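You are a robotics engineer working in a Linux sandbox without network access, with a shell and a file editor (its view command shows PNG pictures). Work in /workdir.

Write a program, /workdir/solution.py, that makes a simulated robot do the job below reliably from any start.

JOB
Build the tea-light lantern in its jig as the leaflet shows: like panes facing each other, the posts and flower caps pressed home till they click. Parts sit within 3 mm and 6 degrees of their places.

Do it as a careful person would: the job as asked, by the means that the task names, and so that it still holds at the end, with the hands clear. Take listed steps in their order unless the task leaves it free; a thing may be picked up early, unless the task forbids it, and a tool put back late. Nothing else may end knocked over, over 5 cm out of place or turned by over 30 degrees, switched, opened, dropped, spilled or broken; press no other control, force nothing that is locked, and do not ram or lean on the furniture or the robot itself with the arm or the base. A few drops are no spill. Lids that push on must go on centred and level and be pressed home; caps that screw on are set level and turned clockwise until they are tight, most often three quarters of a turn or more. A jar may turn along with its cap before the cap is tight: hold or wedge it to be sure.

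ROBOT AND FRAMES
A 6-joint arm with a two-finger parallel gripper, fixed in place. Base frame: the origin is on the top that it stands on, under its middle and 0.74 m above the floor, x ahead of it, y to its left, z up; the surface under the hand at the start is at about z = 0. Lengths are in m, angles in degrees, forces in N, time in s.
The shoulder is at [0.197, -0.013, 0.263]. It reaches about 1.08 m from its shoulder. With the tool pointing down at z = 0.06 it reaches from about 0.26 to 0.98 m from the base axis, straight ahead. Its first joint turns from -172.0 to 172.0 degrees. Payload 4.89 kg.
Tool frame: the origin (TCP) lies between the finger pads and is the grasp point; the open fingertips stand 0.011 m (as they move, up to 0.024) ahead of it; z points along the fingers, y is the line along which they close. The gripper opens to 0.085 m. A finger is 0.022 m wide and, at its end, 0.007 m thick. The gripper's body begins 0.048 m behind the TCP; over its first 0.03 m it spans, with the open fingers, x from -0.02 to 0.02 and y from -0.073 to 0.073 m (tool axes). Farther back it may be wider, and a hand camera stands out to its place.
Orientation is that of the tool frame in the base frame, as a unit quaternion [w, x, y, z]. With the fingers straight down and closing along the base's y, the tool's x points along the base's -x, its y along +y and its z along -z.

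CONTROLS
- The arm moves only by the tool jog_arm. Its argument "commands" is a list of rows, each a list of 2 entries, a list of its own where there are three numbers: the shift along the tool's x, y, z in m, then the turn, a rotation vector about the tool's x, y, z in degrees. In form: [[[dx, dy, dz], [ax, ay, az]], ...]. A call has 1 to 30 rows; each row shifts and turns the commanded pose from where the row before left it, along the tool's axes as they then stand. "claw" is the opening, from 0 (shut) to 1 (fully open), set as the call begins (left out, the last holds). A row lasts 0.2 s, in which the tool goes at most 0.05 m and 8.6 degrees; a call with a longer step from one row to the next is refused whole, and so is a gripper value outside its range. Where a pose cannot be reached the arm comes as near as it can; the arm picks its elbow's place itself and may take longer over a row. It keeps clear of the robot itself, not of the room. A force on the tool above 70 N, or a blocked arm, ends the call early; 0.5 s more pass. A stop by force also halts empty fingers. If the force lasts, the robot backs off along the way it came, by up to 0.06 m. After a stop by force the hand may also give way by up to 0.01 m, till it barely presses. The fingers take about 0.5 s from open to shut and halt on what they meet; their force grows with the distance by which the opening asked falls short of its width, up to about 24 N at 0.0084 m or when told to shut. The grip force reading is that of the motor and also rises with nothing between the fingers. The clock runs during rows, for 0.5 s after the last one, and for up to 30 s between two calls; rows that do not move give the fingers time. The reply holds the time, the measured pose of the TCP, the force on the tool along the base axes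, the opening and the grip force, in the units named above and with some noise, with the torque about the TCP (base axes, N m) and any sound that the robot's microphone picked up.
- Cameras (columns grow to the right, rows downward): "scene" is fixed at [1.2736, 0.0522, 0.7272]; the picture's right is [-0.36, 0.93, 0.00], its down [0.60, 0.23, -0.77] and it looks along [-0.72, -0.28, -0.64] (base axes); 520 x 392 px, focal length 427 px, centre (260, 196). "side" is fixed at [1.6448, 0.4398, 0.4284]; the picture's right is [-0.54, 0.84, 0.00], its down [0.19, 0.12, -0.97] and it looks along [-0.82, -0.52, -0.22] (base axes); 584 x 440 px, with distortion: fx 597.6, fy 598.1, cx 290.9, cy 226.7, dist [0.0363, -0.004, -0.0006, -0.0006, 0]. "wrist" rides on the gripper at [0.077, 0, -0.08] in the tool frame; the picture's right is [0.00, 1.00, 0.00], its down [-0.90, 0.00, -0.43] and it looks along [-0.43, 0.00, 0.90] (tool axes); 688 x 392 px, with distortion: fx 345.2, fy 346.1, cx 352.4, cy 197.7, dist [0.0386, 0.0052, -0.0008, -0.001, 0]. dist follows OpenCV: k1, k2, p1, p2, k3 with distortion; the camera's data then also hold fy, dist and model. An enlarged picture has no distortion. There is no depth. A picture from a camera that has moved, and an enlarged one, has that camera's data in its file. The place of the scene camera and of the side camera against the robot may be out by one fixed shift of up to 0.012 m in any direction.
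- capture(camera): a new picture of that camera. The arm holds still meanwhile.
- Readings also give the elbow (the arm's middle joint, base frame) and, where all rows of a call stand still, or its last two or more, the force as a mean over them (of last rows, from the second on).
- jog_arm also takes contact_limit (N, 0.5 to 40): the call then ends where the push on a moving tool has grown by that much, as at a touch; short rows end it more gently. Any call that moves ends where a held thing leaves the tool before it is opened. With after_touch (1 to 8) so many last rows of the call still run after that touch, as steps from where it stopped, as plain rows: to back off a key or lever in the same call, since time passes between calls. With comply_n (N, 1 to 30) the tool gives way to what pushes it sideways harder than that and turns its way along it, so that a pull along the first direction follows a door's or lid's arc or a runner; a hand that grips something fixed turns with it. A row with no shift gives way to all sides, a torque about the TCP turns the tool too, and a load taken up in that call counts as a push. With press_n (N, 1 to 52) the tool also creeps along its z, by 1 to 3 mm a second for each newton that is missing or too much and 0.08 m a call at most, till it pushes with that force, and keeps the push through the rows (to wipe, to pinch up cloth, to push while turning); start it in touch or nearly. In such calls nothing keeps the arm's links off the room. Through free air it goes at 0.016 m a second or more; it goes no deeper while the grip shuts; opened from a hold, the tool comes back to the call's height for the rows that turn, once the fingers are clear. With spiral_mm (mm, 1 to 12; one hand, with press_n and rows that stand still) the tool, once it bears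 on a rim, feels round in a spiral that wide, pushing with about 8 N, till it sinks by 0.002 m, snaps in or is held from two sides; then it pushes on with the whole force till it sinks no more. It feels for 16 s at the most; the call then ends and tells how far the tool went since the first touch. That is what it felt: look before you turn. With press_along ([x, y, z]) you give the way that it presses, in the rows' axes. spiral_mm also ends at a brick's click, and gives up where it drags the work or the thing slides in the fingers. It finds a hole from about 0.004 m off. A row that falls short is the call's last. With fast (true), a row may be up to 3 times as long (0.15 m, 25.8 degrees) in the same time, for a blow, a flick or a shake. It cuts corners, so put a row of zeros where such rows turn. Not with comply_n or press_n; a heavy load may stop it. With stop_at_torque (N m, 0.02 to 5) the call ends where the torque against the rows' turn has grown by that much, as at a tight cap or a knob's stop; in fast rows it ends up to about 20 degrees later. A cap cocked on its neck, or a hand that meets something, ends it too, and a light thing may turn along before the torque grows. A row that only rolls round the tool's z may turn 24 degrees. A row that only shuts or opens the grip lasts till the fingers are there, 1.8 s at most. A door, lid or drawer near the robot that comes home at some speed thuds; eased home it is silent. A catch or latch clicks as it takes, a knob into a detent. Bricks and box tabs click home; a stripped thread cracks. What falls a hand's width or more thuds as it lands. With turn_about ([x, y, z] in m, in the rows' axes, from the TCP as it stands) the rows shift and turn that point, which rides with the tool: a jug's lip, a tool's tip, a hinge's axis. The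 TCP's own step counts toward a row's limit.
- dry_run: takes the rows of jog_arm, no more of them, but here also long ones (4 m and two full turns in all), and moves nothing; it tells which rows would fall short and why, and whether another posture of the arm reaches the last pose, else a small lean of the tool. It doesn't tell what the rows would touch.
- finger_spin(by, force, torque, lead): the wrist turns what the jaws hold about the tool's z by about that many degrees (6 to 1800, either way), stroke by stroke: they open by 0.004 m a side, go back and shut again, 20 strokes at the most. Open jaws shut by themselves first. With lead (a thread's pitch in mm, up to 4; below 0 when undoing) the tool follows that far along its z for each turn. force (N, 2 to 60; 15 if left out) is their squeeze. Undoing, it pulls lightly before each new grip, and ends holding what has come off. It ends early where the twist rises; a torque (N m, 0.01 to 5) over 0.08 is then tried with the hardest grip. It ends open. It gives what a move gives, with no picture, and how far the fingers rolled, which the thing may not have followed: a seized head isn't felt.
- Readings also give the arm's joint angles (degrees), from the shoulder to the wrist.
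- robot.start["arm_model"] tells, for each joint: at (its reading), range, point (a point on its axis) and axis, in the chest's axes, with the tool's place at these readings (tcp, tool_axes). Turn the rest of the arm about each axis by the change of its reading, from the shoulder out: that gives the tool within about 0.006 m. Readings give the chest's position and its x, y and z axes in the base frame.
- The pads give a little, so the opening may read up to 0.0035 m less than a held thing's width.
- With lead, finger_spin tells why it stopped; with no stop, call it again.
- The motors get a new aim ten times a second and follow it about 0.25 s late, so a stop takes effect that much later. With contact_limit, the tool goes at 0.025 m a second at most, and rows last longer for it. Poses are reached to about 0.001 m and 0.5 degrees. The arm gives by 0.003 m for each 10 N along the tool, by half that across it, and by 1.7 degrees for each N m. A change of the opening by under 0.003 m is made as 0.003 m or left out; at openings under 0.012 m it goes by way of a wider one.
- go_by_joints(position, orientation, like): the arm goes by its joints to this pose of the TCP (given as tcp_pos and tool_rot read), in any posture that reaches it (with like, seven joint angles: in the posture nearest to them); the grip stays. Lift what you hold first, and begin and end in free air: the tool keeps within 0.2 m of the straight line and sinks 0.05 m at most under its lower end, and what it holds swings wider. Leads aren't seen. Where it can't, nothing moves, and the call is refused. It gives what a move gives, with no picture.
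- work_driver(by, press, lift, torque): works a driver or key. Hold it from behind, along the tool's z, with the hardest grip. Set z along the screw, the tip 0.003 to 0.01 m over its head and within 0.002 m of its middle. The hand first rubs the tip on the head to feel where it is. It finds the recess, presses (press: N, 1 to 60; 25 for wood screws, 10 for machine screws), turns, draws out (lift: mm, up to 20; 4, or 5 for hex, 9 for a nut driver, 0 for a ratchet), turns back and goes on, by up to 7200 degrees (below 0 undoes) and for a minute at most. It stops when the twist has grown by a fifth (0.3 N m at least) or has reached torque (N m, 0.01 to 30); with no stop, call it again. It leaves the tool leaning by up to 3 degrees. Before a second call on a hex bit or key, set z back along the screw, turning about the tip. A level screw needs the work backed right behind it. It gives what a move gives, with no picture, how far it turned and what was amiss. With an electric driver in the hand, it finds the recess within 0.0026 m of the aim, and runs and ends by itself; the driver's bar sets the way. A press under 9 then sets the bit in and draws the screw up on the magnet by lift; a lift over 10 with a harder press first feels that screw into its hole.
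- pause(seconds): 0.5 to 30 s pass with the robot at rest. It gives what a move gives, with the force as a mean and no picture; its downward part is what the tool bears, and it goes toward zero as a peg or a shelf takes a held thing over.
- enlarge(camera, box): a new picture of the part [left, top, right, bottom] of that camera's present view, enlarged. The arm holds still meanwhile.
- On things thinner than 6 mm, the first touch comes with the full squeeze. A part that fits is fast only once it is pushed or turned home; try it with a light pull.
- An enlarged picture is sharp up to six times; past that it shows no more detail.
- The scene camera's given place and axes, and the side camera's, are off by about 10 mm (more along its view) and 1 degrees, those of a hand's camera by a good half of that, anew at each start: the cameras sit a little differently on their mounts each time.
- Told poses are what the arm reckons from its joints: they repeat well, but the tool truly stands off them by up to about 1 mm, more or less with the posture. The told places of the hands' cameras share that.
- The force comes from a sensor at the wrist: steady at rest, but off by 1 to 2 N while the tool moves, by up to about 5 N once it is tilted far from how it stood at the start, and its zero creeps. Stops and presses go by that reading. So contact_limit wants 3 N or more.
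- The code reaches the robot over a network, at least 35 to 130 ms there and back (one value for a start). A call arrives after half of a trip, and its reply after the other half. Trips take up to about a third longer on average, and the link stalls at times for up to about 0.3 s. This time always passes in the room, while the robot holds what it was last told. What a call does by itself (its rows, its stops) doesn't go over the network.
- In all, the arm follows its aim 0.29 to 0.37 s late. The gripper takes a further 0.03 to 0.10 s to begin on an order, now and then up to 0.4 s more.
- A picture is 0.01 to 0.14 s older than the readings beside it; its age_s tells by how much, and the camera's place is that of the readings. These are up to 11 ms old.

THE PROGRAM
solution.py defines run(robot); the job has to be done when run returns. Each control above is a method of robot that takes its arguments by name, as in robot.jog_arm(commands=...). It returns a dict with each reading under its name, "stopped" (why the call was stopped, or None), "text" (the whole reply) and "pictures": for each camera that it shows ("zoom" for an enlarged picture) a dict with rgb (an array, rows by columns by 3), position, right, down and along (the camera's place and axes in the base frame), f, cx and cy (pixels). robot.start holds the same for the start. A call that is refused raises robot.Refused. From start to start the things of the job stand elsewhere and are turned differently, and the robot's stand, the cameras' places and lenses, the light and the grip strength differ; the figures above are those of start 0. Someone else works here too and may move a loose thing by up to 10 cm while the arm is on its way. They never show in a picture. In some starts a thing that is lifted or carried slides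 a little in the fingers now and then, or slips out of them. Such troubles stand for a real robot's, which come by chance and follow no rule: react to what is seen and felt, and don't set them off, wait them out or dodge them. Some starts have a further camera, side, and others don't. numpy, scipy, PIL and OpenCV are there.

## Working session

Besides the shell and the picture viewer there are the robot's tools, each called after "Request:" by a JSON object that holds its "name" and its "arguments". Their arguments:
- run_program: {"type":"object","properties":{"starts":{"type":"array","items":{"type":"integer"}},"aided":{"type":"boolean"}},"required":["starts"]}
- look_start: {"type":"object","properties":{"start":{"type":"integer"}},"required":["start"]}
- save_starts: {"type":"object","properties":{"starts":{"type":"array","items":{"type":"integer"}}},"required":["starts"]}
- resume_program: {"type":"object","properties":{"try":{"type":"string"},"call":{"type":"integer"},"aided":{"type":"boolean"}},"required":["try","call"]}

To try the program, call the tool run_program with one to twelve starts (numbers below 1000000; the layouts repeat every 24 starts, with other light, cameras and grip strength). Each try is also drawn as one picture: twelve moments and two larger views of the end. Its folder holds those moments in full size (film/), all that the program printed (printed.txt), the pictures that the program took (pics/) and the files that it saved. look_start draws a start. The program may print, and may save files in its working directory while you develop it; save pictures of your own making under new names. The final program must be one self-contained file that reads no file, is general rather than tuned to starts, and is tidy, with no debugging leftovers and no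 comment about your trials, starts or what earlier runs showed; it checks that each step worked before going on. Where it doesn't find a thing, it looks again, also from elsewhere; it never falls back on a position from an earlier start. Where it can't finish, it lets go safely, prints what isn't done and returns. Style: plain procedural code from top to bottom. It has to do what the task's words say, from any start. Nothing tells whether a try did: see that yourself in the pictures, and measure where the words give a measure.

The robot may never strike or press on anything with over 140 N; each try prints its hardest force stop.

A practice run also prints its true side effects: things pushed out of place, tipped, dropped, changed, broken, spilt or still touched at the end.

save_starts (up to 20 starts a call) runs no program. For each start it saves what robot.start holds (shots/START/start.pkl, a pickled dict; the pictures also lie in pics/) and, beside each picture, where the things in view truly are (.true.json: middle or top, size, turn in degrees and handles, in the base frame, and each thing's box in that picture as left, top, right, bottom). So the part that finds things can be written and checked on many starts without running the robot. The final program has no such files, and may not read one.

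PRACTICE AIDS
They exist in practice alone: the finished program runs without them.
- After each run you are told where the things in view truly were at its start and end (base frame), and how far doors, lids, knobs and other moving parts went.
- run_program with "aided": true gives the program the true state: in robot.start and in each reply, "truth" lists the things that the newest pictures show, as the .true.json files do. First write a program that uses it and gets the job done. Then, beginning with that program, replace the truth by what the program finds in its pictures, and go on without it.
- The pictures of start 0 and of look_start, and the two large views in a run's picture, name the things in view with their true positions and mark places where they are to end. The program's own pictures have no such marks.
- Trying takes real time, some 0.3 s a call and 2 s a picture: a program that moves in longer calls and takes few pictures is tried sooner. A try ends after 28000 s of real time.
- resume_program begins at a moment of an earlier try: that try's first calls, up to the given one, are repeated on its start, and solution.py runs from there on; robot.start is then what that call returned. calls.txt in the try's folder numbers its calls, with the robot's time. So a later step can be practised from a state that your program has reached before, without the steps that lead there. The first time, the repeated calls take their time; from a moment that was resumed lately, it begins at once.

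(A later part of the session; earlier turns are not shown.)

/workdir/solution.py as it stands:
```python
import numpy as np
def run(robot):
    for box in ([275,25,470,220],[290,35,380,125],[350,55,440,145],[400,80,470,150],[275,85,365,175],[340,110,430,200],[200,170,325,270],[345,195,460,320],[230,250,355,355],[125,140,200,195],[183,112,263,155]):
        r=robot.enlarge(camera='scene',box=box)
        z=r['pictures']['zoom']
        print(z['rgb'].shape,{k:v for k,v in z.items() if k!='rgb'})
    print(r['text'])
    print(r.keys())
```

View /workdir/pics/a.png

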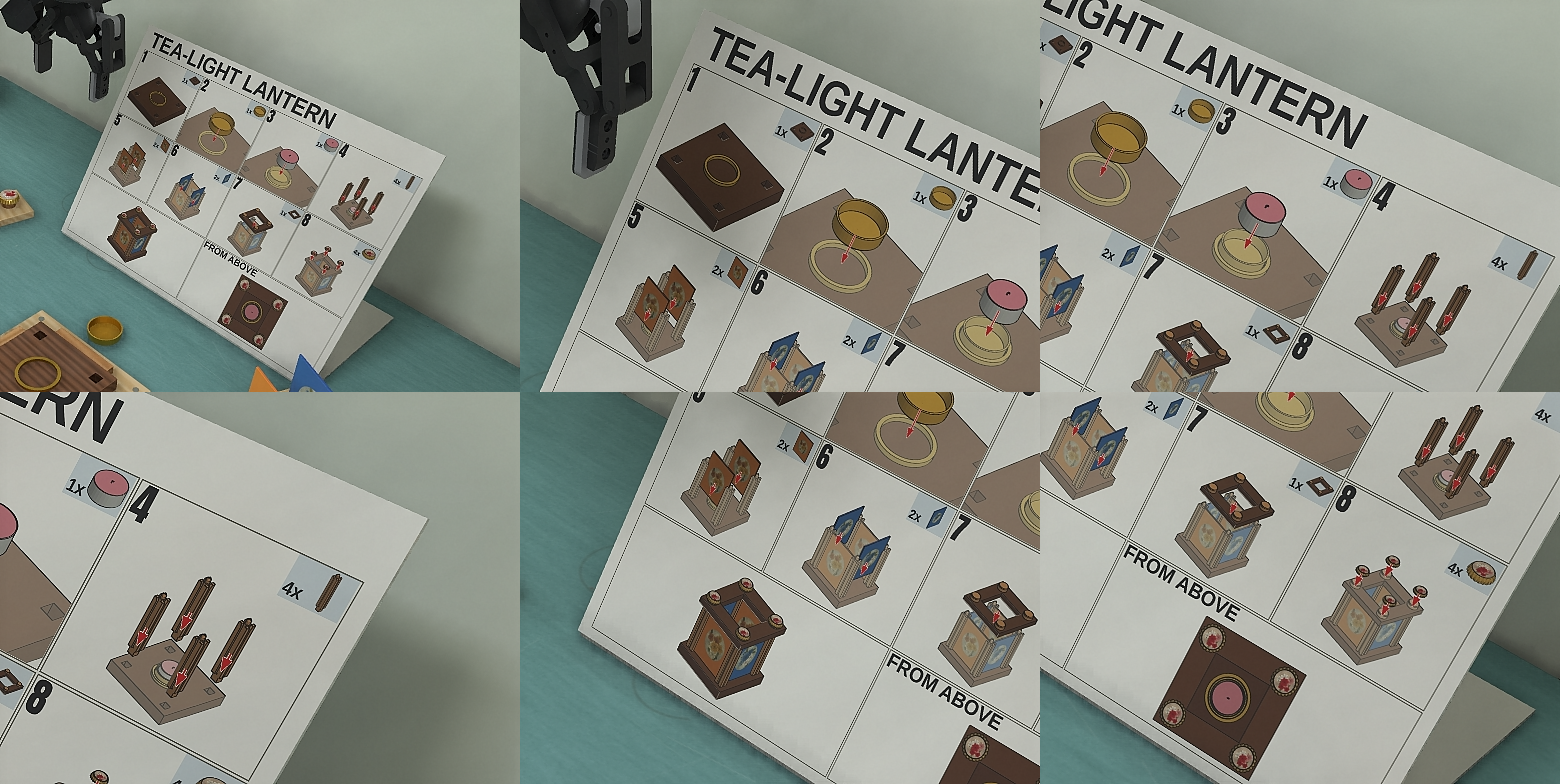

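View /workdir/pics/b.png

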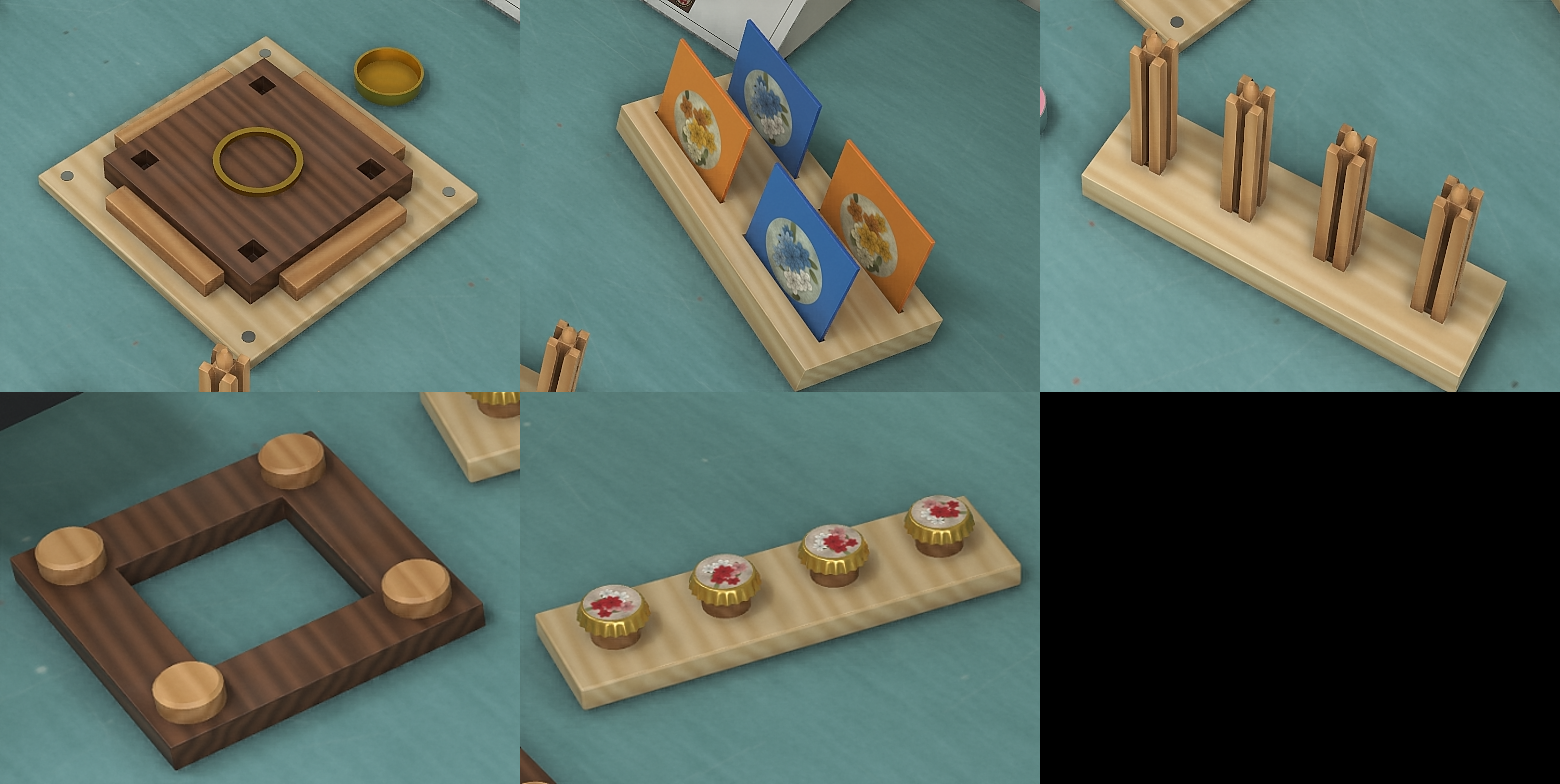

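View /workdir/pics/s2.png

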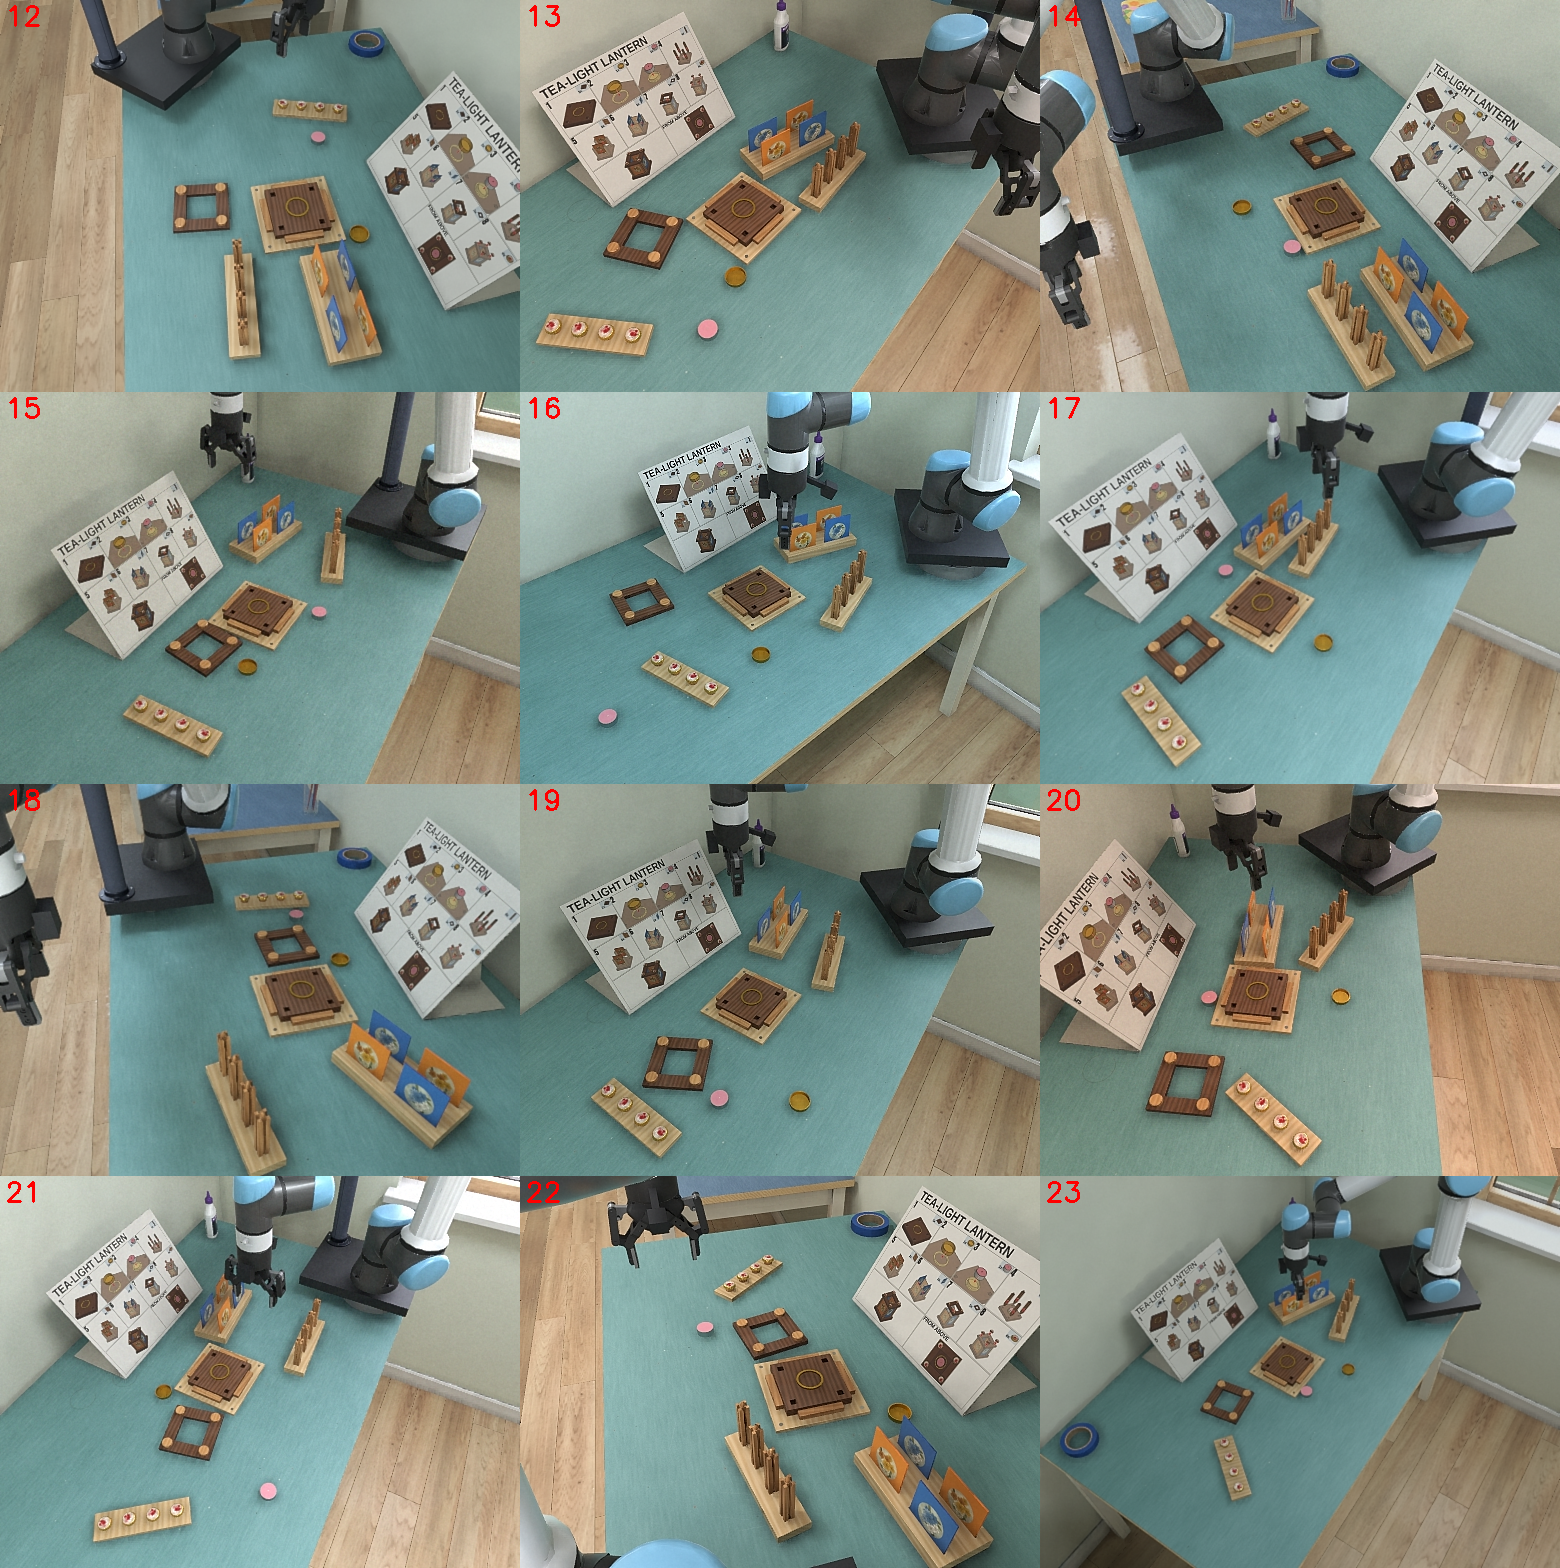

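```bash
cd /workdir; cat > tab.py <<'E'
import json,glob,pickle,numpy as np
def truth(s):
    T={}
    for f in glob.glob(f'shots/{s}/pics/*.true.json'):
        for t in json.load(open(f))['things']:
            T[(t['name'],tuple(t['centre']))]=t
    return list(T.values())
if __name__=='__main__':
  names=set()
  for s in range(24):
    T=truth(s); d=pickle.load(open(f'shots/{s}/start.pkl','rb'))
    o=f'{s:2d} tcp{np.round(d["tcp_pos"],2)} '
    for n in ['brass cup','pink tea light','roof frame','orange pane','corner post','flower cap','leaflet']:
        L=[t for t in T if t['name']==n]
        if not L: continue
        r=[np.hypot(*t['centre'][:2]) for t in L]
        c=np.mean([t['centre'] for t in L],0)
        o+=f'|{n.split()[-1][:4]} {c[0]:.2f},{c[1]:.2f} r{min(r):.2f}' + (f'-{max(r):.2f}' if len(L)>1 else '')
    print(o)
    for t in T: names.add((t['name'],tuple(t['size']),tuple(t['foot_top_z']),t['tilt']))
  for n in sorted(names): print(n)
E
python3 tab.py; cat runs/002_start3/calls.txt | head -5
```

```text
 0 tcp[ 0.16 -0.41  0.31] |cup 0.49,-0.43 r0.65|ligh 0.93,-0.48 r1.04|fram 0.78,-0.28 r0.83|pane 0.30,-0.37 r0.48-0.49|post 0.42,-0.12 r0.35-0.52|cap 0.94,-0.30 r0.96-1.01
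 1 tcp[ 0.56 -0.25  0.34] |cup 0.80,-0.18 r0.82|ligh 1.06,-0.29 r1.10|fram 0.54,-0.08 r0.55|pane 0.32,-0.43 r0.54-0.55|post 0.32,-0.31 r0.40-0.50|cap 0.94,-0.32 r0.97-1.02
 2 tcp[0.45 0.01 0.31] |cup 0.64,-0.12 r0.65|ligh 0.54,-0.10 r0.55|fram 0.71,-0.26 r0.76|pane 0.34,-0.42 r0.54-0.55|post 0.33,-0.15 r0.28-0.44|cap 0.91,-0.25 r0.94-0.95
 3 tcp[ 0.43 -0.44  0.27] |cup 0.36,-0.58 r0.69|ligh 0.04,-0.67 r0.67|fram 0.15,-0.29 r0.33|pane 0.36,-0.90 r0.91-1.03|post 0.10,-0.83 r0.75-0.91|cap 0.37,-0.29 r0.40-0.54|leaf 0.56,-0.61 r0.83
 4 tcp[ 0.51 -0.36  0.33] |cup 0.71,-0.19 r0.73|ligh 0.75,-0.10 r0.76|fram 0.78,-0.42 r0.89|pane 0.31,-0.39 r0.48-0.52|post 0.40,-0.12 r0.36-0.48|cap 0.95,-0.22 r0.98-0.98
 5 tcp[0.6  0.11 0.3 ] |cup 0.41,-0.32 r0.52|ligh 0.28,0.00 r0.28|fram 0.43,-0.06 r0.44|pane 0.87,-0.09 r0.82-0.92|post 0.89,-0.31 r0.87-1.03|cap 0.27,-0.28 r0.33-0.45|leaf 0.54,0.17 r0.57
 6 tcp[ 0.16 -0.41  0.29] |cup 0.41,-0.42 r0.58|ligh 0.27,-0.13 r0.30|fram 0.45,-0.14 r0.47|pane 0.86,-0.33 r0.85-0.98|post 0.70,-0.56 r0.82-0.98|cap 0.44,0.08 r0.37-0.52
 7 tcp[ 0.47 -0.09  0.32] |cup 0.47,0.35 r0.59|ligh 0.56,0.42 r0.71|fram 0.77,0.32 r0.84|pane 0.43,-0.06 r0.44-0.45|post 0.32,0.15 r0.27-0.44|cap 0.80,0.53 r0.95-0.97
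 8 tcp[ 0.38 -0.23  0.31] |cup 0.61,0.00 r0.61|ligh 0.84,0.00 r0.84|fram 0.80,-0.23 r0.84|pane 0.29,-0.26 r0.38-0.40|post 0.36,-0.02 r0.29-0.44|cap 0.96,-0.17 r0.96-1.01
 9 tcp[ 0.59 -0.04  0.35] |cup 0.79,-0.12 r0.80|ligh 0.60,-0.10 r0.61|fram 0.76,-0.32 r0.82|pane 0.25,-0.39 r0.45-0.48|post 0.34,-0.10 r0.29-0.42|cap 0.93,-0.29 r0.96-1.01
10 tcp[0.46 0.2  0.28] |cup 0.67,-0.04 r0.67|ligh 0.63,-0.17 r0.66|fram 0.73,-0.34 r0.81|pane 0.32,-0.35 r0.45-0.51|post 0.35,-0.12 r0.32-0.44|cap 0.91,-0.25 r0.89-1.00
11 tcp[ 0.22 -0.6   0.25] |cup 0.54,-0.42 r0.69|ligh 0.71,-0.45 r0.84|fram 0.68,-0.32 r0.75|pane 0.28,-0.40 r0.47-0.50|post 0.29,-0.19 r0.27-0.43|cap 0.93,-0.23 r0.90-1.02
12 tcp[ 0.45 -0.08  0.33] |cup 0.74,-0.23 r0.78|ligh 0.51,-0.02 r0.51|fram 0.39,-0.37 r0.54|pane 0.78,-0.41 r0.82-0.95|post 0.62,-0.52 r0.72-0.89|cap 0.44,0.06 r0.37-0.52
13 tcp[0.18 0.46 0.34] |cup 0.58,0.39 r0.70|ligh 0.64,0.50 r0.81|fram 0.78,0.26 r0.82|pane 0.43,0.01 r0.40-0.47|post 0.33,0.13 r0.28-0.43|cap 0.85,0.48 r0.92-1.04
14 tcp[-0.23 -0.74  0.23] |cup 0.11,-0.45 r0.46|ligh 0.17,-0.62 r0.64|fram 0.39,-0.32 r0.51|pane 0.32,-0.86 r0.85-0.98|post 0.18,-0.85 r0.79-0.95|cap 0.34,-0.13 r0.31-0.43
15 tcp[ 0.42 -0.45  0.32] |cup 0.72,-0.22 r0.75|ligh 0.48,-0.15 r0.50|fram 0.72,-0.34 r0.79|pane 0.25,-0.43 r0.48-0.51|post 0.24,-0.21 r0.29-0.36|cap 0.94,-0.27 r0.96-1.00|leaf 0.63,-0.57 r0.85
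16 tcp[0.47 0.41 0.35] |cup 0.53,0.44 r0.68|ligh 0.83,0.64 r1.05|fram 0.86,0.27 r0.90|pane 0.40,-0.03 r0.37-0.44|post 0.31,0.23 r0.32-0.46|cap 0.69,0.52 r0.84-0.90
17 tcp[0.43 0.12 0.31] |cup 0.47,0.32 r0.57|ligh 0.67,0.04 r0.67|fram 0.79,0.26 r0.83|pane 0.52,-0.06 r0.51-0.54|post 0.41,0.01 r0.36-0.47|cap 0.85,0.42 r0.94-0.96
18 tcp[-0.15 -0.76  0.3 ] |cup 0.42,-0.44 r0.61|ligh 0.37,-0.24 r0.44|fram 0.31,-0.36 r0.47|pane 0.38,-0.81 r0.84-0.96|post 0.10,-0.80 r0.73-0.89|cap 0.33,-0.14 r0.28-0.43
19 tcp[0.6  0.05 0.29] |cup 0.54,0.48 r0.73|ligh 0.71,0.45 r0.84|fram 0.79,0.33 r0.85|pane 0.45,-0.09 r0.46-0.47|post 0.35,0.08 r0.31-0.41|cap 0.88,0.44 r0.97-1.01|leaf 0.79,-0.05 r0.80
20 tcp[0.53 0.09 0.28] |cup 0.43,0.31 r0.53|ligh 0.69,0.12 r0.70|fram 0.83,0.28 r0.88|pane 0.46,0.01 r0.45-0.49|post 0.33,0.14 r0.28-0.44|cap 0.74,0.45 r0.84-0.90
21 tcp[ 0.46 -0.22  0.26] |cup 0.67,-0.40 r0.78|ligh 0.79,-0.02 r0.79|fram 0.74,-0.26 r0.78|pane 0.32,-0.40 r0.51-0.52|post 0.34,-0.11 r0.28-0.43|cap 0.97,-0.24 r0.94-1.06
22 tcp[ 0.61 -0.05  0.32] |cup 0.44,-0.43 r0.61|ligh 0.79,-0.11 r0.80|fram 0.74,-0.25 r0.78|pane 0.26,-0.38 r0.46-0.47|post 0.36,-0.14 r0.32-0.46|cap 0.98,-0.25 r0.95-1.07
23 tcp[0.53 0.07 0.26] |cup 0.39,0.25 r0.46|ligh 0.55,0.31 r0.63|fram 0.81,0.29 r0.86|pane 0.48,-0.09 r0.46-0.53|post 0.34,0.01 r0.31-0.39|cap 0.83,0.53 r0.95-1.02
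('blue pane', (0.085, 0.003, 0.096), (0.006, 0.102), 2)
('brass cup', (0.045, 0.045, 0.011), (0.0, 0.011), 0)
('corner post', (0.018, 0.018, 0.119), (0.008, 0.127), 0)
('flower cap', (0.032, 0.032, 0.006), (0.023, 0.029), 0)
('lantern foot', (0.132, 0.132, 0.022), (0.009, 0.031), 0)
('leaflet', (0.42, 0.193, 0.265), (0.0, 0.265), 0)
('orange pane', (0.085, 0.003, 0.096), (0.006, 0.102), 2)
('pane stand', (0.23, 0.104, 0.026), (0.0, 0.026), 0)
('peg strip', (0.06, 0.21, 0.028), (0.0, 0.028), 0)
('pink tea light', (0.038, 0.038, 0.016), (0.0, 0.016), 0)
('post stand', (0.22, 0.06, 0.02), (0.0, 0.02), 0)
('roof frame', (0.132, 0.132, 0.021), (0.0, 0.021), 0)
1 0.0 s enlarge
2 0.1 s enlarge
3 0.1 s enlarge
4 0.2 s enlarge
5 0.2 s enlarge
```

```bash
cd /workdir; python3 - <<'E'
import pickle,numpy as np
for s in [1,3,14,16]:
    d=pickle.load(open(f'shots/{s}/start.pkl','rb'))
    m=d['arm_model']; P=np.array(m['point'])
    print(s,m['at'],P[0],np.linalg.norm(np.diff(P,axis=0),axis=1).round(4),m['tcp'],d['chest position'])
for s in range(24):
    d=pickle.load(open(f'shots/{s}/start.pkl','rb'))
    w=d['pictures']['wrist']
    from scipy.spatial.transform import Rotation as Ro
    q=d['tool_rot'];R=Ro.from_quat([*q[1:],q[0]]).as_matrix()
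    print(s,(R.T@(w['position']-d['tcp_pos'])).round(4),(R.T@w['along']).round(4),(R.T@w['right']).round(4),w['f'],w['fy'],w['cx'],w['cy'],w['dist'][:2], d['gripper_width'])
E
cat > lib0.py <<'E'
import numpy as np, pickle
from scipy.spatial.transform import Rotation as Ro
class S: pass
def note(r):
    if 'tcp_pos' in r:
        S.p=np.array(r['tcp_pos']); q=r['tool_rot']; S.R=Ro.from_quat([*q[1:],q[0]]).as_matrix(); S.r=r
    return r
def down(h,tilt=0):
    a=np.radians(h+180); R=np.array([[np.cos(a),np.sin(a),0],[np.sin(a),-np.cos(a),0],[0,0,-1]]).T
    return R@Ro.from_euler('y',-tilt,degrees=True).as_matrix()
def j1(p):
    x,y=p[0]-.06,p[1]; return np.degrees(np.arctan2(y,x)-np.arcsin(.133/np.hypot(x,y)))
def wrap(a): return (a+180)%360-180
def heading(R): return np.degrees(np.arctan2(R[1,1],R[0,1]))-90
def jog(robot,poses,**kw):
    rows=[];p,R=S.p,S.R
    for p1,R1 in poses:
        rows.append([list(R.T@(p1-p)),list(Ro.from_matrix(R.T@R1).as_rotvec(degrees=True))]); p,R=p1,R1
    for i in range(0,len(rows),30):
        r=note(robot.jog_arm(commands=rows[i:i+30],**kw))
        if r['stopped']: print('STOP',r['stopped']); break
    return r
def go(robot,p,h,tilt=0,step=.04,**kw):
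    p=np.array(p,float); h0=heading(S.R); h0=j1(S.p)+wrap(h0-j1(S.p)); h=j1(p)+wrap(h-j1(p))
    t0=np.degrees(np.arcsin(S.R[2,0]))*-1
    n=int(max(1,np.ceil(np.linalg.norm(p-S.p)/step),np.ceil(np.hypot(h-h0,tilt-t0)/8)))
    return jog(robot,[(S.p+(p-S.p)*k/n,down(h0+(h-h0)*k/n,t0+(tilt-t0)*k/n)) for k in range(1,n+1)],**kw)
def things(r,n): return [t for t in r['truth'] if t['name']==n]
E
cat > exp.py <<'E'
def run(robot):
    note(robot.start); print(robot.start['truth'])
    log=[]
    def shot(tag):
        r=robot.capture(camera='wrist'); log.append((tag,S.r['tcp_pos'],S.r['tool_rot'],r['pictures']['wrist'],r.get('truth'))); return r
    r=go(robot,[.5,-.25,.3],0); print(r['text']); print(r.keys(), list(r.get('pictures',{})))
    r=shot('a'); print(r['text']); print(r['truth'])
    r=go(robot,[.5,-.25,.3],0,10); print(r['text'])
    r=go(robot,[.5,-.25,.3],0,0); print(r['text'])
    r=robot.dry_run(commands=[[[-.6,0,.2],[0,0,0]]]); print(r)
    pickle.dump(log,open('log1.pkl','wb'))
E
cat lib0.py exp.py > solution.py
```

```text
1 [-40.23, 8.15, 0.0, 97.48, 105.67, 90.05, -40.24] [0.06 0.   0.  ] [0.138  0.     0.4447 0.392  0.127  0.1415] [0.5571, -0.2453, 0.0731] [0.0001, 0.0, 0.263]
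3 [-62.99, 13.73, 0.0, 100.8, 114.61, 90.07, -63.09] [0.06 0.   0.  ] [0.138  0.     0.4448 0.392  0.1271 0.1414] [0.4324, -0.4362, 0.0082] [0.0001, 0.0001, 0.263]
14 [-121.12, 45.43, 0.0, 57.99, 103.62, 90.06, -121.18] [0.06 0.   0.  ] [0.138  0.     0.4447 0.392  0.127  0.1414] [-0.2312, -0.7411, -0.0343] [0.0, 0.0, 0.263]
16 [31.24, 11.13, 0.0, 92.29, 103.4, 89.98, 31.2] [0.06 0.   0.  ] [0.138  0.     0.4447 0.392  0.127  0.1414] [0.4721, 0.4068, 0.084] [0.0001, 0.0001, 0.263]
0 [ 0.0777  0.0001 -0.079 ] [-0.4304 -0.0011  0.9026] [-7.e-04  1.e+00  1.e-03] 345.2 346.1 352.4 197.7 [0.0386 0.0052] 0.0853
1 [ 0.0765  0.001  -0.0787] [-4.310e-01  7.000e-04  9.024e-01] [ 3.e-04  1.e+00 -7.e-04] 345.2 346.1 352.4 197.7 [0.0386 0.0052] 0.0851
2 [ 0.0763 -0.0003 -0.0787] [-0.4309  0.      0.9024] [-1.e-04  1.e+00 -1.e-04] 345.2 346.1 352.4 197.7 [0.0386 0.0052] 0.0852
3 [ 0.0764 -0.0009 -0.0785] [-4.287e-01  6.000e-04  9.034e-01] [-3.e-04  1.e+00 -9.e-04] 345.2 346.1 352.4 197.7 [0.0386 0.0052] 0.0852
4 [ 0.076   0.0007 -0.0787] [-0.4285 -0.0018  0.9036] [-0.0016  1.      0.0011] 345.2 346.1 352.4 197.7 [0.0386 0.0052] 0.0851
5 [ 0.0777  0.0002 -0.0789] [-0.4301  0.0014  0.9028] [ 6.0e-04  1.0e+00 -1.3e-03] 345.2 346.1 352.4 197.7 [0.0386 0.0052] 0.0851
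6 [ 0.0764 -0.0007 -0.079 ] [-4.303e-01  2.000e-04  9.027e-01] [-9.e-04  1.e+00 -6.e-04] 345.2 346.1 352.4 197.7 [0.0386 0.0052] 0.0852
7 [ 0.0772  0.001  -0.0785] [-4.318e-01 -8.000e-04  9.020e-01] [-7.e-04  1.e+00  5.e-04] 345.2 346.1 352.4 197.7 [0.0386 0.0052] 0.0852
8 [ 0.077   0.0004 -0.0788] [-4.300e-01  6.000e-04  9.028e-01] [ 9.e-04  1.e+00 -2.e-04] 345.2 346.1 352.4 197.7 [0.0386 0.0052] 0.085
9 [ 0.0762  0.0006 -0.0788] [-0.4312 -0.0011  0.9023] [-1.2e-03  1.0e+00  7.0e-04] 345.2 346.1 352.4 197.7 [0.0386 0.0052] 0.0851
10 [ 0.0776  0.0004 -0.079 ] [-4.299e-01 -7.000e-04  9.029e-01] [-3.e-04  1.e+00  6.e-04] 345.2 346.1 352.4 197.7 [0.0386 0.0052] 0.0852
11 [ 0.0787 -0.     -0.0783] [-4.296e-01  8.000e-04  9.031e-01] [ 7.e-04  1.e+00 -5.e-04] 345.2 346.1 352.4 197.7 [0.0386 0.0052] 0.0853
12 [ 0.0778 -0.0005 -0.0789] [-0.4293 -0.0014  0.9032] [-0.0011  1.      0.001 ] 345.2 346.1 352.4 197.7 [0.0386 0.0052] 0.0853
13 [ 0.0775  0.0004 -0.0787] [-0.4301  0.      0.9028] [3.e-04 1.e+00 2.e-04] 345.2 346.1 352.4 197.7 [0.0386 0.0052] 0.0852
14 [ 0.0775 -0.     -0.0791] [-0.4307 -0.0025  0.9025] [-8.0e-04  1.0e+00  2.3e-03] 345.2 346.1 352.4 197.7 [0.0386 0.0052] 0.0853
15 [ 0.0776  0.0004 -0.0789] [-0.432   0.001   0.9018] [-0.0012  1.     -0.0016] 345.2 346.1 352.4 197.7 [0.0386 0.0052] 0.0852
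16 [ 0.0764 -0.0008 -0.0792] [-0.4297  0.0015  0.903 ] [ 0.001   1.     -0.0013] 345.2 346.1 352.4 197.7 [0.0386 0.0052] 0.0853
17 [ 0.0777 -0.0001 -0.0789] [-4.299e-01  3.000e-04  9.029e-01] [1.9e-03 1.0e+00 6.0e-04] 345.2 346.1 352.4 197.7 [0.0386 0.0052] 0.0851
18 [ 0.0766  0.0008 -0.0787] [-4.291e-01 -1.000e-04  9.032e-01] [-5.e-04  1.e+00 -1.e-04] 345.2 346.1 352.4 197.7 [0.0386 0.0052] 0.0853
19 [ 0.0765 -0.0009 -0.0789] [-0.4325 -0.0019  0.9017] [0.     1.     0.0021] 345.2 346.1 352.4 197.7 [0.0386 0.0052] 0.0853
20 [ 0.0764  0.     -0.0786] [-0.4301 -0.001   0.9028] [-8.e-04  1.e+00  7.e-04] 345.2 346.1 352.4 197.7 [0.0386 0.0052] 0.0852
21 [ 0.0764 -0.0007 -0.0788] [-0.4298  0.0012  0.9029] [ 6.0e-04  1.0e+00 -1.1e-03] 345.2 346.1 352.4 197.7 [0.0386 0.0052] 0.0851
22 [ 0.0759  0.0003 -0.0789] [-0.4317  0.      0.902 ] [-8.e-04  1.e+00 -3.e-04] 345.2 346.1 352.4 197.7 [0.0386 0.0052] 0.0851
23 [ 0.0763  0.001  -0.0788] [-4.293e-01  9.000e-04  9.031e-01] [ 1.e-03  1.e+00 -4.e-04] 345.2 346.1 352.4 197.7 [0.0386 0.0052] 0.0852
```

Request:
{"name": "run_program", "arguments": {"starts": [2], "aided": true}}

```text
start 2: the program ran to its end; ended at 5 s after 5 calls; force stops 0; side effects: none; picture: runs/004_start2/film.png
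truly, at the start (base frame, m): brass cup middle [0.639, -0.122, 0.006], turned 7.0 degrees; pink tea light middle [0.542, -0.1, 0.008], turned -101.0 degrees; orange pane middle [0.394, -0.388, 0.054], turned -175.0 degrees; blue pane middle [0.279, -0.399, 0.054], turned -175.0 degrees; orange pane middle [0.284, -0.456, 0.054], turned -175.0 degrees; blue pane middle [0.399, -0.445, 0.054], turned -175.0 degrees; roof frame middle [0.715, -0.258, 0.011], turned -177.0 degrees; corner post middle [0.406, -0.176, 0.068], turned 163.0 degrees; corner post middle [0.354, -0.16, 0.068], turned 163.0 degrees; corner post middle [0.301, -0.144, 0.068], turned 163.0 degrees; corner post middle [0.249, -0.128, 0.068], turned 163.0 degrees; flower cap middle [0.924, -0.175, 0.026], turned 167.0 degrees; flower cap middle [0.912, -0.226, 0.026], turned -143.0 degrees; flower cap middle [0.9, -0.276, 0.026], turned -93.0 degrees; flower cap middle [0.889, -0.327, 0.026], turned -43.0 degrees; post stand middle [0.327, -0.152, 0.01], turned 163.0 degrees
truly, at the end (base frame, m): brass cup middle [0.639, -0.122, 0.006], turned 7.0 degrees; pink tea light middle [0.542, -0.1, 0.008], turned -101.0 degrees; orange pane middle [0.394, -0.388, 0.054], turned -175.0 degrees; blue pane middle [0.279, -0.399, 0.054], turned -175.0 degrees; orange pane middle [0.284, -0.456, 0.054], turned -175.0 degrees; blue pane middle [0.399, -0.445, 0.054], turned -175.0 degrees; roof frame middle [0.715, -0.258, 0.011], turned -177.0 degrees; corner post middle [0.406, -0.176, 0.068], turned 163.0 degrees; corner post middle [0.354, -0.16, 0.068], turned 163.0 degrees; corner post middle [0.301, -0.144, 0.068], turned 163.0 degrees; corner post middle [0.249, -0.128, 0.068], turned 163.0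 degrees; flower cap middle [0.924, -0.175, 0.026], turned 167.0 degrees; flower cap middle [0.912, -0.226, 0.026], turned -143.0 degrees; flower cap middle [0.9, -0.276, 0.026], turned -93.0 degrees; flower cap middle [0.889, -0.327, 0.026], turned -43.0 degrees; lantern foot middle [0.55, -0.285, 0.02], turned 180.0 degrees
)', 'would fall short': 'row 1 (row 1: joint 3 at its end (1 is at the shoulder); short by 0.166 m and 0.0 degrees; no clear posture reaches the last pose from here)', 'truth': [{'name': 'brass cup', 'centre': [0.639, -0.122, 0.006], 'size': [0.045, 0.045, 0.011], 'yaw': 7.0, 'tilt': 0, 'foot_top_z': [0.0, 0.011]}, {'name': 'pink tea light', 'centre': [0.542, -0.1, 0.008], 'size': [0.038, 0.038, 0.016], 'yaw': -101.0, 'tilt': 0, 'foot_top_z': [0.0, 0.016]}, {'name': 'orange pane', 'centre': [0.394, -0.388, 0.054], 'size': [0.085, 0.003, 0.096], 'yaw': -175.0, 'tilt': 2, 'foot_top_z': [0.006, 0.102]}, {'name': 'blue pane', 'centre': [0.279, -0.399, 0.054], 'size': [0.085, 0.003, 0.096], 'yaw': -175.0, 'tilt': 2, 'foot_top_z': [0.006, 0.102]}, {'name': 'orange pane', 'centre': [0.284, -0.456, 0.054], 'size': [0.085, 0.003, 0.096], 'yaw': -175.0, 'tilt': 2, 'foot_top_z': [0.006, 0.102]}, {'name': 'blue pane', 'centre': [0.399, -0.445, 0.054], 'size': [0.085, 0.003, 0.096], 'yaw': -175.0, 'tilt': 2, 'foot_top_z': [0.006, 0.102]}, {'name': 'roof frame', 'centre': [0.715, -0.258, 0.011], 'size': [0.132, 0.132, 0.021], 'yaw': -177.0, 'tilt': 0, 'foot_top_z': [0.0, 0.021]}, {'name': 'corner post', 'centre': [0.406, -0.176, 0.068], 'size': [0.018, 0.018, 0.119], 'yaw': 163.0, 'tilt': 0, 'foot_top_z': [0.008, 0.127]}, {'name': 'corner post', 'centre': [0.354, -0.16, 0.068], 'size': [0.018, 0.018, 0.119], 'yaw': 163.0, 'tilt': 0, 'foot_top_z': [0.008, 0.127]},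 {'name': 'corner post', 'centre': [0.301, -0.144, 0.068], 'size': [0.018, 0.018, 0.119], 'yaw': 163.0, 'tilt': 0, 'foot_top_z': [0.008, 0.127]}, {'name': 'corner post', 'centre': [0.249, -0.128, 0.068], 'size': [0.018, 0.018, 0.119], 'yaw': 163.0, 'tilt': 0, 'foot_top_z': [0.008, 0.127]}, {'name': 'flower cap', 'centre': [0.924, -0.175, 0.026], 'size': [0.032, 0.032, 0.006], 'yaw': 167.0, 'tilt': 0, 'foot_top_z': [0.023, 0.029]}, {'name': 'flower cap', 'centre': [0.912, -0.226, 0.026], 'size': [0.032, 0.032, 0.006], 'yaw': -143.0, 'tilt': 0, 'foot_top_z': [0.023, 0.029]}, {'name': 'flower cap', 'centre': [0.9, -0.276, 0.026], 'size': [0.032, 0.032, 0.006], 'yaw': -93.0, 'tilt': 0, 'foot_top_z': [0.023, 0.029]}, {'name': 'flower cap', 'centre': [0.889, -0.327, 0.026], 'size': [0.032, 0.032, 0.006], 'yaw': -43.0, 'tilt': 0, 'foot_top_z': [0.023, 0.029]}, {'name': 'lantern foot', 'centre': [0.55, -0.285, 0.02], 'size': [0.132, 0.132, 0.022], 'yaw': 180.0, 'tilt': 0, 'foot_top_z': [0.009, 0.031]}], 'pictures': {}}
```

```bash
cd /workdir; cut -c1-420 runs/004_start2/printed.txt; ls runs/004_start2 runs/004_start2/pics; cat runs/004_start2/calls.txt; ls
```

```text
[{'name': 'brass cup', 'centre': [0.639, -0.122, 0.006], 'size': [0.045, 0.045, 0.011], 'yaw': 7.0, 'tilt': 0, 'foot_top_z': [0.0, 0.011]}, {'name': 'pink tea light', 'centre': [0.542, -0.1, 0.008], 'size': [0.038, 0.038, 0.016], 'yaw': -101.0, 'tilt': 0, 'foot_top_z': [0.0, 0.016]}, {'name': 'orange pane', 'centre': [0.394, -0.388, 0.054], 'size': [0.085, 0.003, 0.096], 'yaw': -175.0, 'tilt': 2, 'foot_top_z': [0.006
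time_s: 2.2
tcp_pos: [0.5, -0.2501, 0.2995]
tool_rot: [-0.001, 0.0, 1.0, 0.002]
ft_force: [-0.2, 0.0, 0.2]
moment: [-0.01, -0.02, 0.0]
gripper_width: 0.0852
grip_force: 0.0
joint angles: [-45.0, 3.3, 0.0, 108.4, 111.6, 89.9, -45.0]
elbow: [0.082, -0.0118, 0.6868]
joints allow a turn about the tool's z of: [220.0, -130.0]
chest position: [-0.0002, -0.0001, 0.2629]
chest axes: [[1.0, -0.0001, 0.0], [0.0001, 1.0, 0.0], [0.0, 0.0, 1.0]]
dict_keys(['stopped', 'text', 'time_s', 'tcp_pos', 'tool_rot', 'ft_force', 'moment', 'gripper_width', 'grip_force', 'joint angles', 'elbow', "joints allow a turn about the tool's z of", 'chest position', 'chest axes', 'truth', 'pictures']) []
taken
[{'name': 'brass cup', 'centre': [0.639, -0.122, 0.006], 'size': [0.045, 0.045, 0.011], 'yaw': 7.0, 'tilt': 0, 'foot_top_z': [0.0, 0.011]}, {'name': 'pink tea light', 'centre': [0.542, -0.1, 0.008], 'size': [0.038, 0.038, 0.016], 'yaw': -101.0, 'tilt': 0, 'foot_top_z': [0.0, 0.016]}, {'name': 'orange pane', 'centre': [0.394, -0.388, 0.054], 'size': [0.085, 0.003, 0.096], 'yaw': -175.0, 'tilt': 2, 'foot_top_z': [0.006
time_s: 3.5
tcp_pos: [0.5003, -0.2501, 0.3007]
tool_rot: [0.089, 0.0, 0.996, -0.003]
ft_force: [-0.5, -0.6, 0.1]
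moment: [0.08, -0.07, 0.03]
gripper_width: 0.0852
grip_force: 0.0
joint angles: [-48.7, -1.0, 0.0, 115.3, 121.4, 82.6, -48.2]
elbow: [0.06, 0.0102, 0.688]
joints allow a turn about the tool's z of: [220.0, -120.0]
chest position: [-0.0002, -0.0001, 0.2629]
chest axes: [[1.0, 0.0, 0.0], [0.0, 1.0, 0.0], [0.0, 0.0, 1.0]]
time_s: 4.6
tcp_pos: [0.5001, -0.2498, 0.2999]
tool_rot: [-0.001, 0.001, 1.0, 0.001]
ft_force: [-0.3, 0.0, 0.5]
moment: [0.0, -0.05, 0.02]
gripper_width: 0.0852
grip_force: 0.0
joint angles: [-44.9, 3.3, 0.0, 108.4, 111.6, 90.0, -44.8]
elbow: [0.082, -0.0119, 0.687]
joints allow a turn about the tool's z of: [220.0, -130.0]
chest position: [-0.0002, -0.0001, 0.2629]
chest axes: [[1.0, 0.0, 0.0], [0.0, 1.0, 0.0], [0.0, 0.0, 1.0]]
{'stopped': None, 'text': 'would fall short: row 1 (row 1: joint 3 at its end (1 is at the shoulder); short by 0.166 m and 0.0 degrees; no clear posture reaches the last pose from here)', 'would fall short': 'row 1 (row 1: joint 3 at its end (1 is at the shoulder); short by 0.166 m and 0.0 degrees; no clear posture reaches the last pose from here)', 'truth': [{'name': 'brass cup', 'centre': [0.639, -0.122, 0.006], 's
runs/004_start2:
calls.txt
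film
film.png
log1.pkl
pics
printed.txt
solution.py

runs/004_start2/pics:
000_scene.json
000_scene.png
000_side.json
000_side.png
000_wrist.json
000_wrist.png
002_wrist.json
002_wrist.png
1 2.2 s jog_arm
2 2.3 s capture
3 3.5 s jog_arm
4 4.6 s jog_arm
5 4.7 s dry_run
exp.py
lib0.py
pics
runs
sheet.py
shots
solution.py
start0
tab.py
```

```bash
cd /workdir; cat >> lib0.py <<'E'
def look(robot,t,D,h,tilt=0,**kw):
    R=down(h,tilt); c=np.array(t)-D*(R@np.array([-.43,0,.903])); return go(robot,c-R@np.array([.077,0,-.079]),h,tilt,**kw)
def proj(c,P):
    d=np.atleast_2d(P)-c['position']; z=d@c['along']
    return np.c_[d@c['right']/z*c['f']+c['cx'],d@c['down']/z*c.get('fy',c['f'])+c['cy']]
LOG=[]
def shot(robot,tag,box=None,cam='wrist'):
    if box is None: r=robot.capture(camera=cam); c=r['pictures'][cam]
    else: r=robot.enlarge(camera=cam,box=[float(b) for b in box]); c=r['pictures']['zoom']
    LOG.append(dict(tag=tag,r={k:v for k,v in S.r.items() if k not in('pictures',)},c=c,truth=r.get('truth'))); return c
def zoom(robot,tag,k,u=352,v=198): return shot(robot,tag,[u-344/k,v-196/k,u+344/k,v+196/k])
def save(): pickle.dump(LOG,open('log.pkl','wb'))
E
cat > exp.py <<'E'
def run(robot):
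    note(robot.start)
    go(robot,[.5,-.25,.3],0)
    F=[.55,-.285,.027]
    for h in [0,45,90,-45,-90,-150]:
        look(robot,F,.27,h); shot(robot,f'foot{h}'); zoom(robot,f'footz{h}',1.5)
    look(robot,F,.27,0)
    look(robot,[.55-.048,-.285+.048,.027],.16,0); zoom(robot,'socket',5)
    look(robot,[.55,-.285,.027],.16,0); zoom(robot,'ring',2.2)
    look(robot,[.639,-.122,.01],.18,0); zoom(robot,'cup',3)
    look(robot,[.542,-.1,.01],.18,0); zoom(robot,'tea',3)
    for h in [0,-90]:
        look(robot,[.715,-.258,.02],.25,h); zoom(robot,f'roof{h}',1.3)
    look(robot,[.906,-.251,.028],.22,-10); zoom(robot,'caps',1.0);  zoom(robot,'caps',3)
    go(robot,[.6,-.25,.3],0)
    for h in [-17,-107,-150]:
        look(robot,[.354,-.16,.12],.2,h); shot(robot,f'posts{h}'); zoom(robot,f'post{h}',5)
    go(robot,[.4,-.3,.3],-90)
    for h in [5,-85,-175]:
        look(robot,[.34,-.42,.1],.25,h); shot(robot,f'panes{h}')
    save()
E
cat lib0.py exp.py > solution.py
```

```text
(no output)
```

Request:
{"name": "run_program", "arguments": {"starts": [2]}}

```text
start 2: the program crashed; ended at 37 s after 34 calls; force stops 0; side effects: none; picture: runs/005_start2/film.png
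truly, at the start (base frame, m): brass cup middle [0.639, -0.122, 0.006], turned 7.0 degrees; pink tea light middle [0.542, -0.1, 0.008], turned -101.0 degrees; orange pane middle [0.394, -0.388, 0.054], turned -175.0 degrees; blue pane middle [0.279, -0.399, 0.054], turned -175.0 degrees; orange pane middle [0.284, -0.456, 0.054], turned -175.0 degrees; blue pane middle [0.399, -0.445, 0.054], turned -175.0 degrees; roof frame middle [0.715, -0.258, 0.011], turned -177.0 degrees; corner post middle [0.406, -0.176, 0.068], turned 163.0 degrees; corner post middle [0.354, -0.16, 0.068], turned 163.0 degrees; corner post middle [0.301, -0.144, 0.068], turned 163.0 degrees; corner post middle [0.249, -0.128, 0.068], turned 163.0 degrees; flower cap middle [0.924, -0.175, 0.026], turned 167.0 degrees; flower cap middle [0.912, -0.226, 0.026], turned -143.0 degrees; flower cap middle [0.9, -0.276, 0.026], turned -93.0 degrees; flower cap middle [0.889, -0.327, 0.026], turned -43.0 degrees; post stand middle [0.327, -0.152, 0.01], turned 163.0 degrees
truly, at the end (base frame, m): brass cup middle [0.639, -0.122, 0.006], turned 7.0 degrees; pink tea light middle [0.542, -0.1, 0.008], turned -101.0 degrees; orange pane middle [0.394, -0.388, 0.054], turned -175.0 degrees; blue pane middle [0.279, -0.399, 0.054], turned -175.0 degrees; orange pane middle [0.284, -0.456, 0.054], turned -175.0 degrees; blue pane middle [0.399, -0.445, 0.054], turned -175.0 degrees; roof frame middle [0.715, -0.258, 0.011], turned -177.0 degrees; corner post middle [0.406, -0.176, 0.068], turned 163.0 degrees; corner post middle [0.354, -0.16, 0.068], turned 163.0 degrees; corner post middle [0.301, -0.144, 0.068], turned 163.0 degrees; corner post middle [0.249, -0.128, 0.068], turned 163.0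 degrees; flower cap middle [0.924, -0.175, 0.026], turned 167.0 degrees; flower cap middle [0.912, -0.226, 0.026], turned -143.0 degrees; flower cap middle [0.9, -0.276, 0.026], turned -93.0 degrees; flower cap middle [0.889, -0.327, 0.026], turned -43.0 degrees; peg strip middle [0.906, -0.251, 0.014], turned 167.0 degrees
Traceback (most recent call last):
  File "solution.py", line 54, in run
    look(robot,[.906,-.251,.028],.22,-10); zoom(robot,'caps',1.0);  zoom(robot,'caps',3)
                                           ~~~~^^^^^^^^^^^^^^^^^^
  File "solution.py", line 39, in zoom
    def zoom(robot,tag,k,u=352,v=198): return shot(robot,tag,[u-344/k,v-196/k,u+344/k,v+196/k])
                                              ~~~~^^^^^^^^^^^^^^^^^^^^^^^^^^^^^^^^^^^^^^^^^^^^^
  File "solution.py", line 37, in shot
    else: r=robot.enlarge(camera=cam,box=[float(b) for b in box]); c=r['pictures']['zoom']
            ~~~~~~~~~~~~~^^^^^^^^^^^^^^^^^^^^^^^^^^^^^^^^^^^^^^^^
Refused: 696.0 is not a number from 0 to 688
```

```bash
cd /workdir; sed -i 's/box=\[float(b) for b in box\]/box=[float(b) for b in np.clip(box,0,[688,392,688,392] if cam=="wrist" else 999)]/' lib0.py; cat lib0.py exp.py > solution.py
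```

```text
(no output)
```

Request:
{"name": "run_program", "arguments": {"starts": [2], "aided": true}}

```text
start 2: the program ran to its end; ended at 60 s after 52 calls; force stops 0; side effects: none; picture: runs/006_start2/film.png
truly, at the start (base frame, m): brass cup middle [0.639, -0.122, 0.006], turned 7.0 degrees; pink tea light middle [0.542, -0.1, 0.008], turned -101.0 degrees; orange pane middle [0.394, -0.388, 0.054], turned -175.0 degrees; blue pane middle [0.279, -0.399, 0.054], turned -175.0 degrees; orange pane middle [0.284, -0.456, 0.054], turned -175.0 degrees; blue pane middle [0.399, -0.445, 0.054], turned -175.0 degrees; roof frame middle [0.715, -0.258, 0.011], turned -177.0 degrees; corner post middle [0.406, -0.176, 0.068], turned 163.0 degrees; corner post middle [0.354, -0.16, 0.068], turned 163.0 degrees; corner post middle [0.301, -0.144, 0.068], turned 163.0 degrees; corner post middle [0.249, -0.128, 0.068], turned 163.0 degrees; flower cap middle [0.924, -0.175, 0.026], turned 167.0 degrees; flower cap middle [0.912, -0.226, 0.026], turned -143.0 degrees; flower cap middle [0.9, -0.276, 0.026], turned -93.0 degrees; flower cap middle [0.889, -0.327, 0.026], turned -43.0 degrees; post stand middle [0.327, -0.152, 0.01], turned 163.0 degrees
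truly, at the end (base frame, m): brass cup middle [0.639, -0.122, 0.006], turned 7.0 degrees; pink tea light middle [0.542, -0.1, 0.008], turned -101.0 degrees; orange pane middle [0.394, -0.388, 0.054], turned -175.0 degrees; blue pane middle [0.279, -0.399, 0.054], turned -175.0 degrees; orange pane middle [0.284, -0.456, 0.054], turned -175.0 degrees; blue pane middle [0.399, -0.445, 0.054], turned -175.0 degrees; roof frame middle [0.715, -0.258, 0.011], turned -177.0 degrees; corner post middle [0.406, -0.176, 0.068], turned 163.0 degrees; corner post middle [0.354, -0.16, 0.068], turned 163.0 degrees; corner post middle [0.301, -0.144, 0.068], turned 163.0 degrees; corner post middle [0.249, -0.128, 0.068], turned 163.0 degrees; flower cap middle [0.924, -0.175, 0.026], turned 167.0 degrees; flower cap middle [0.912, -0.226, 0.026], turned -143.0 degrees; flower cap middle [0.9, -0.276, 0.026], turned -93.0 degrees; flower cap middle [0.889, -0.327, 0.026], turned -43.0 degrees; pane stand middle [0.339, -0.422, 0.013], turned -175.0 degrees
```

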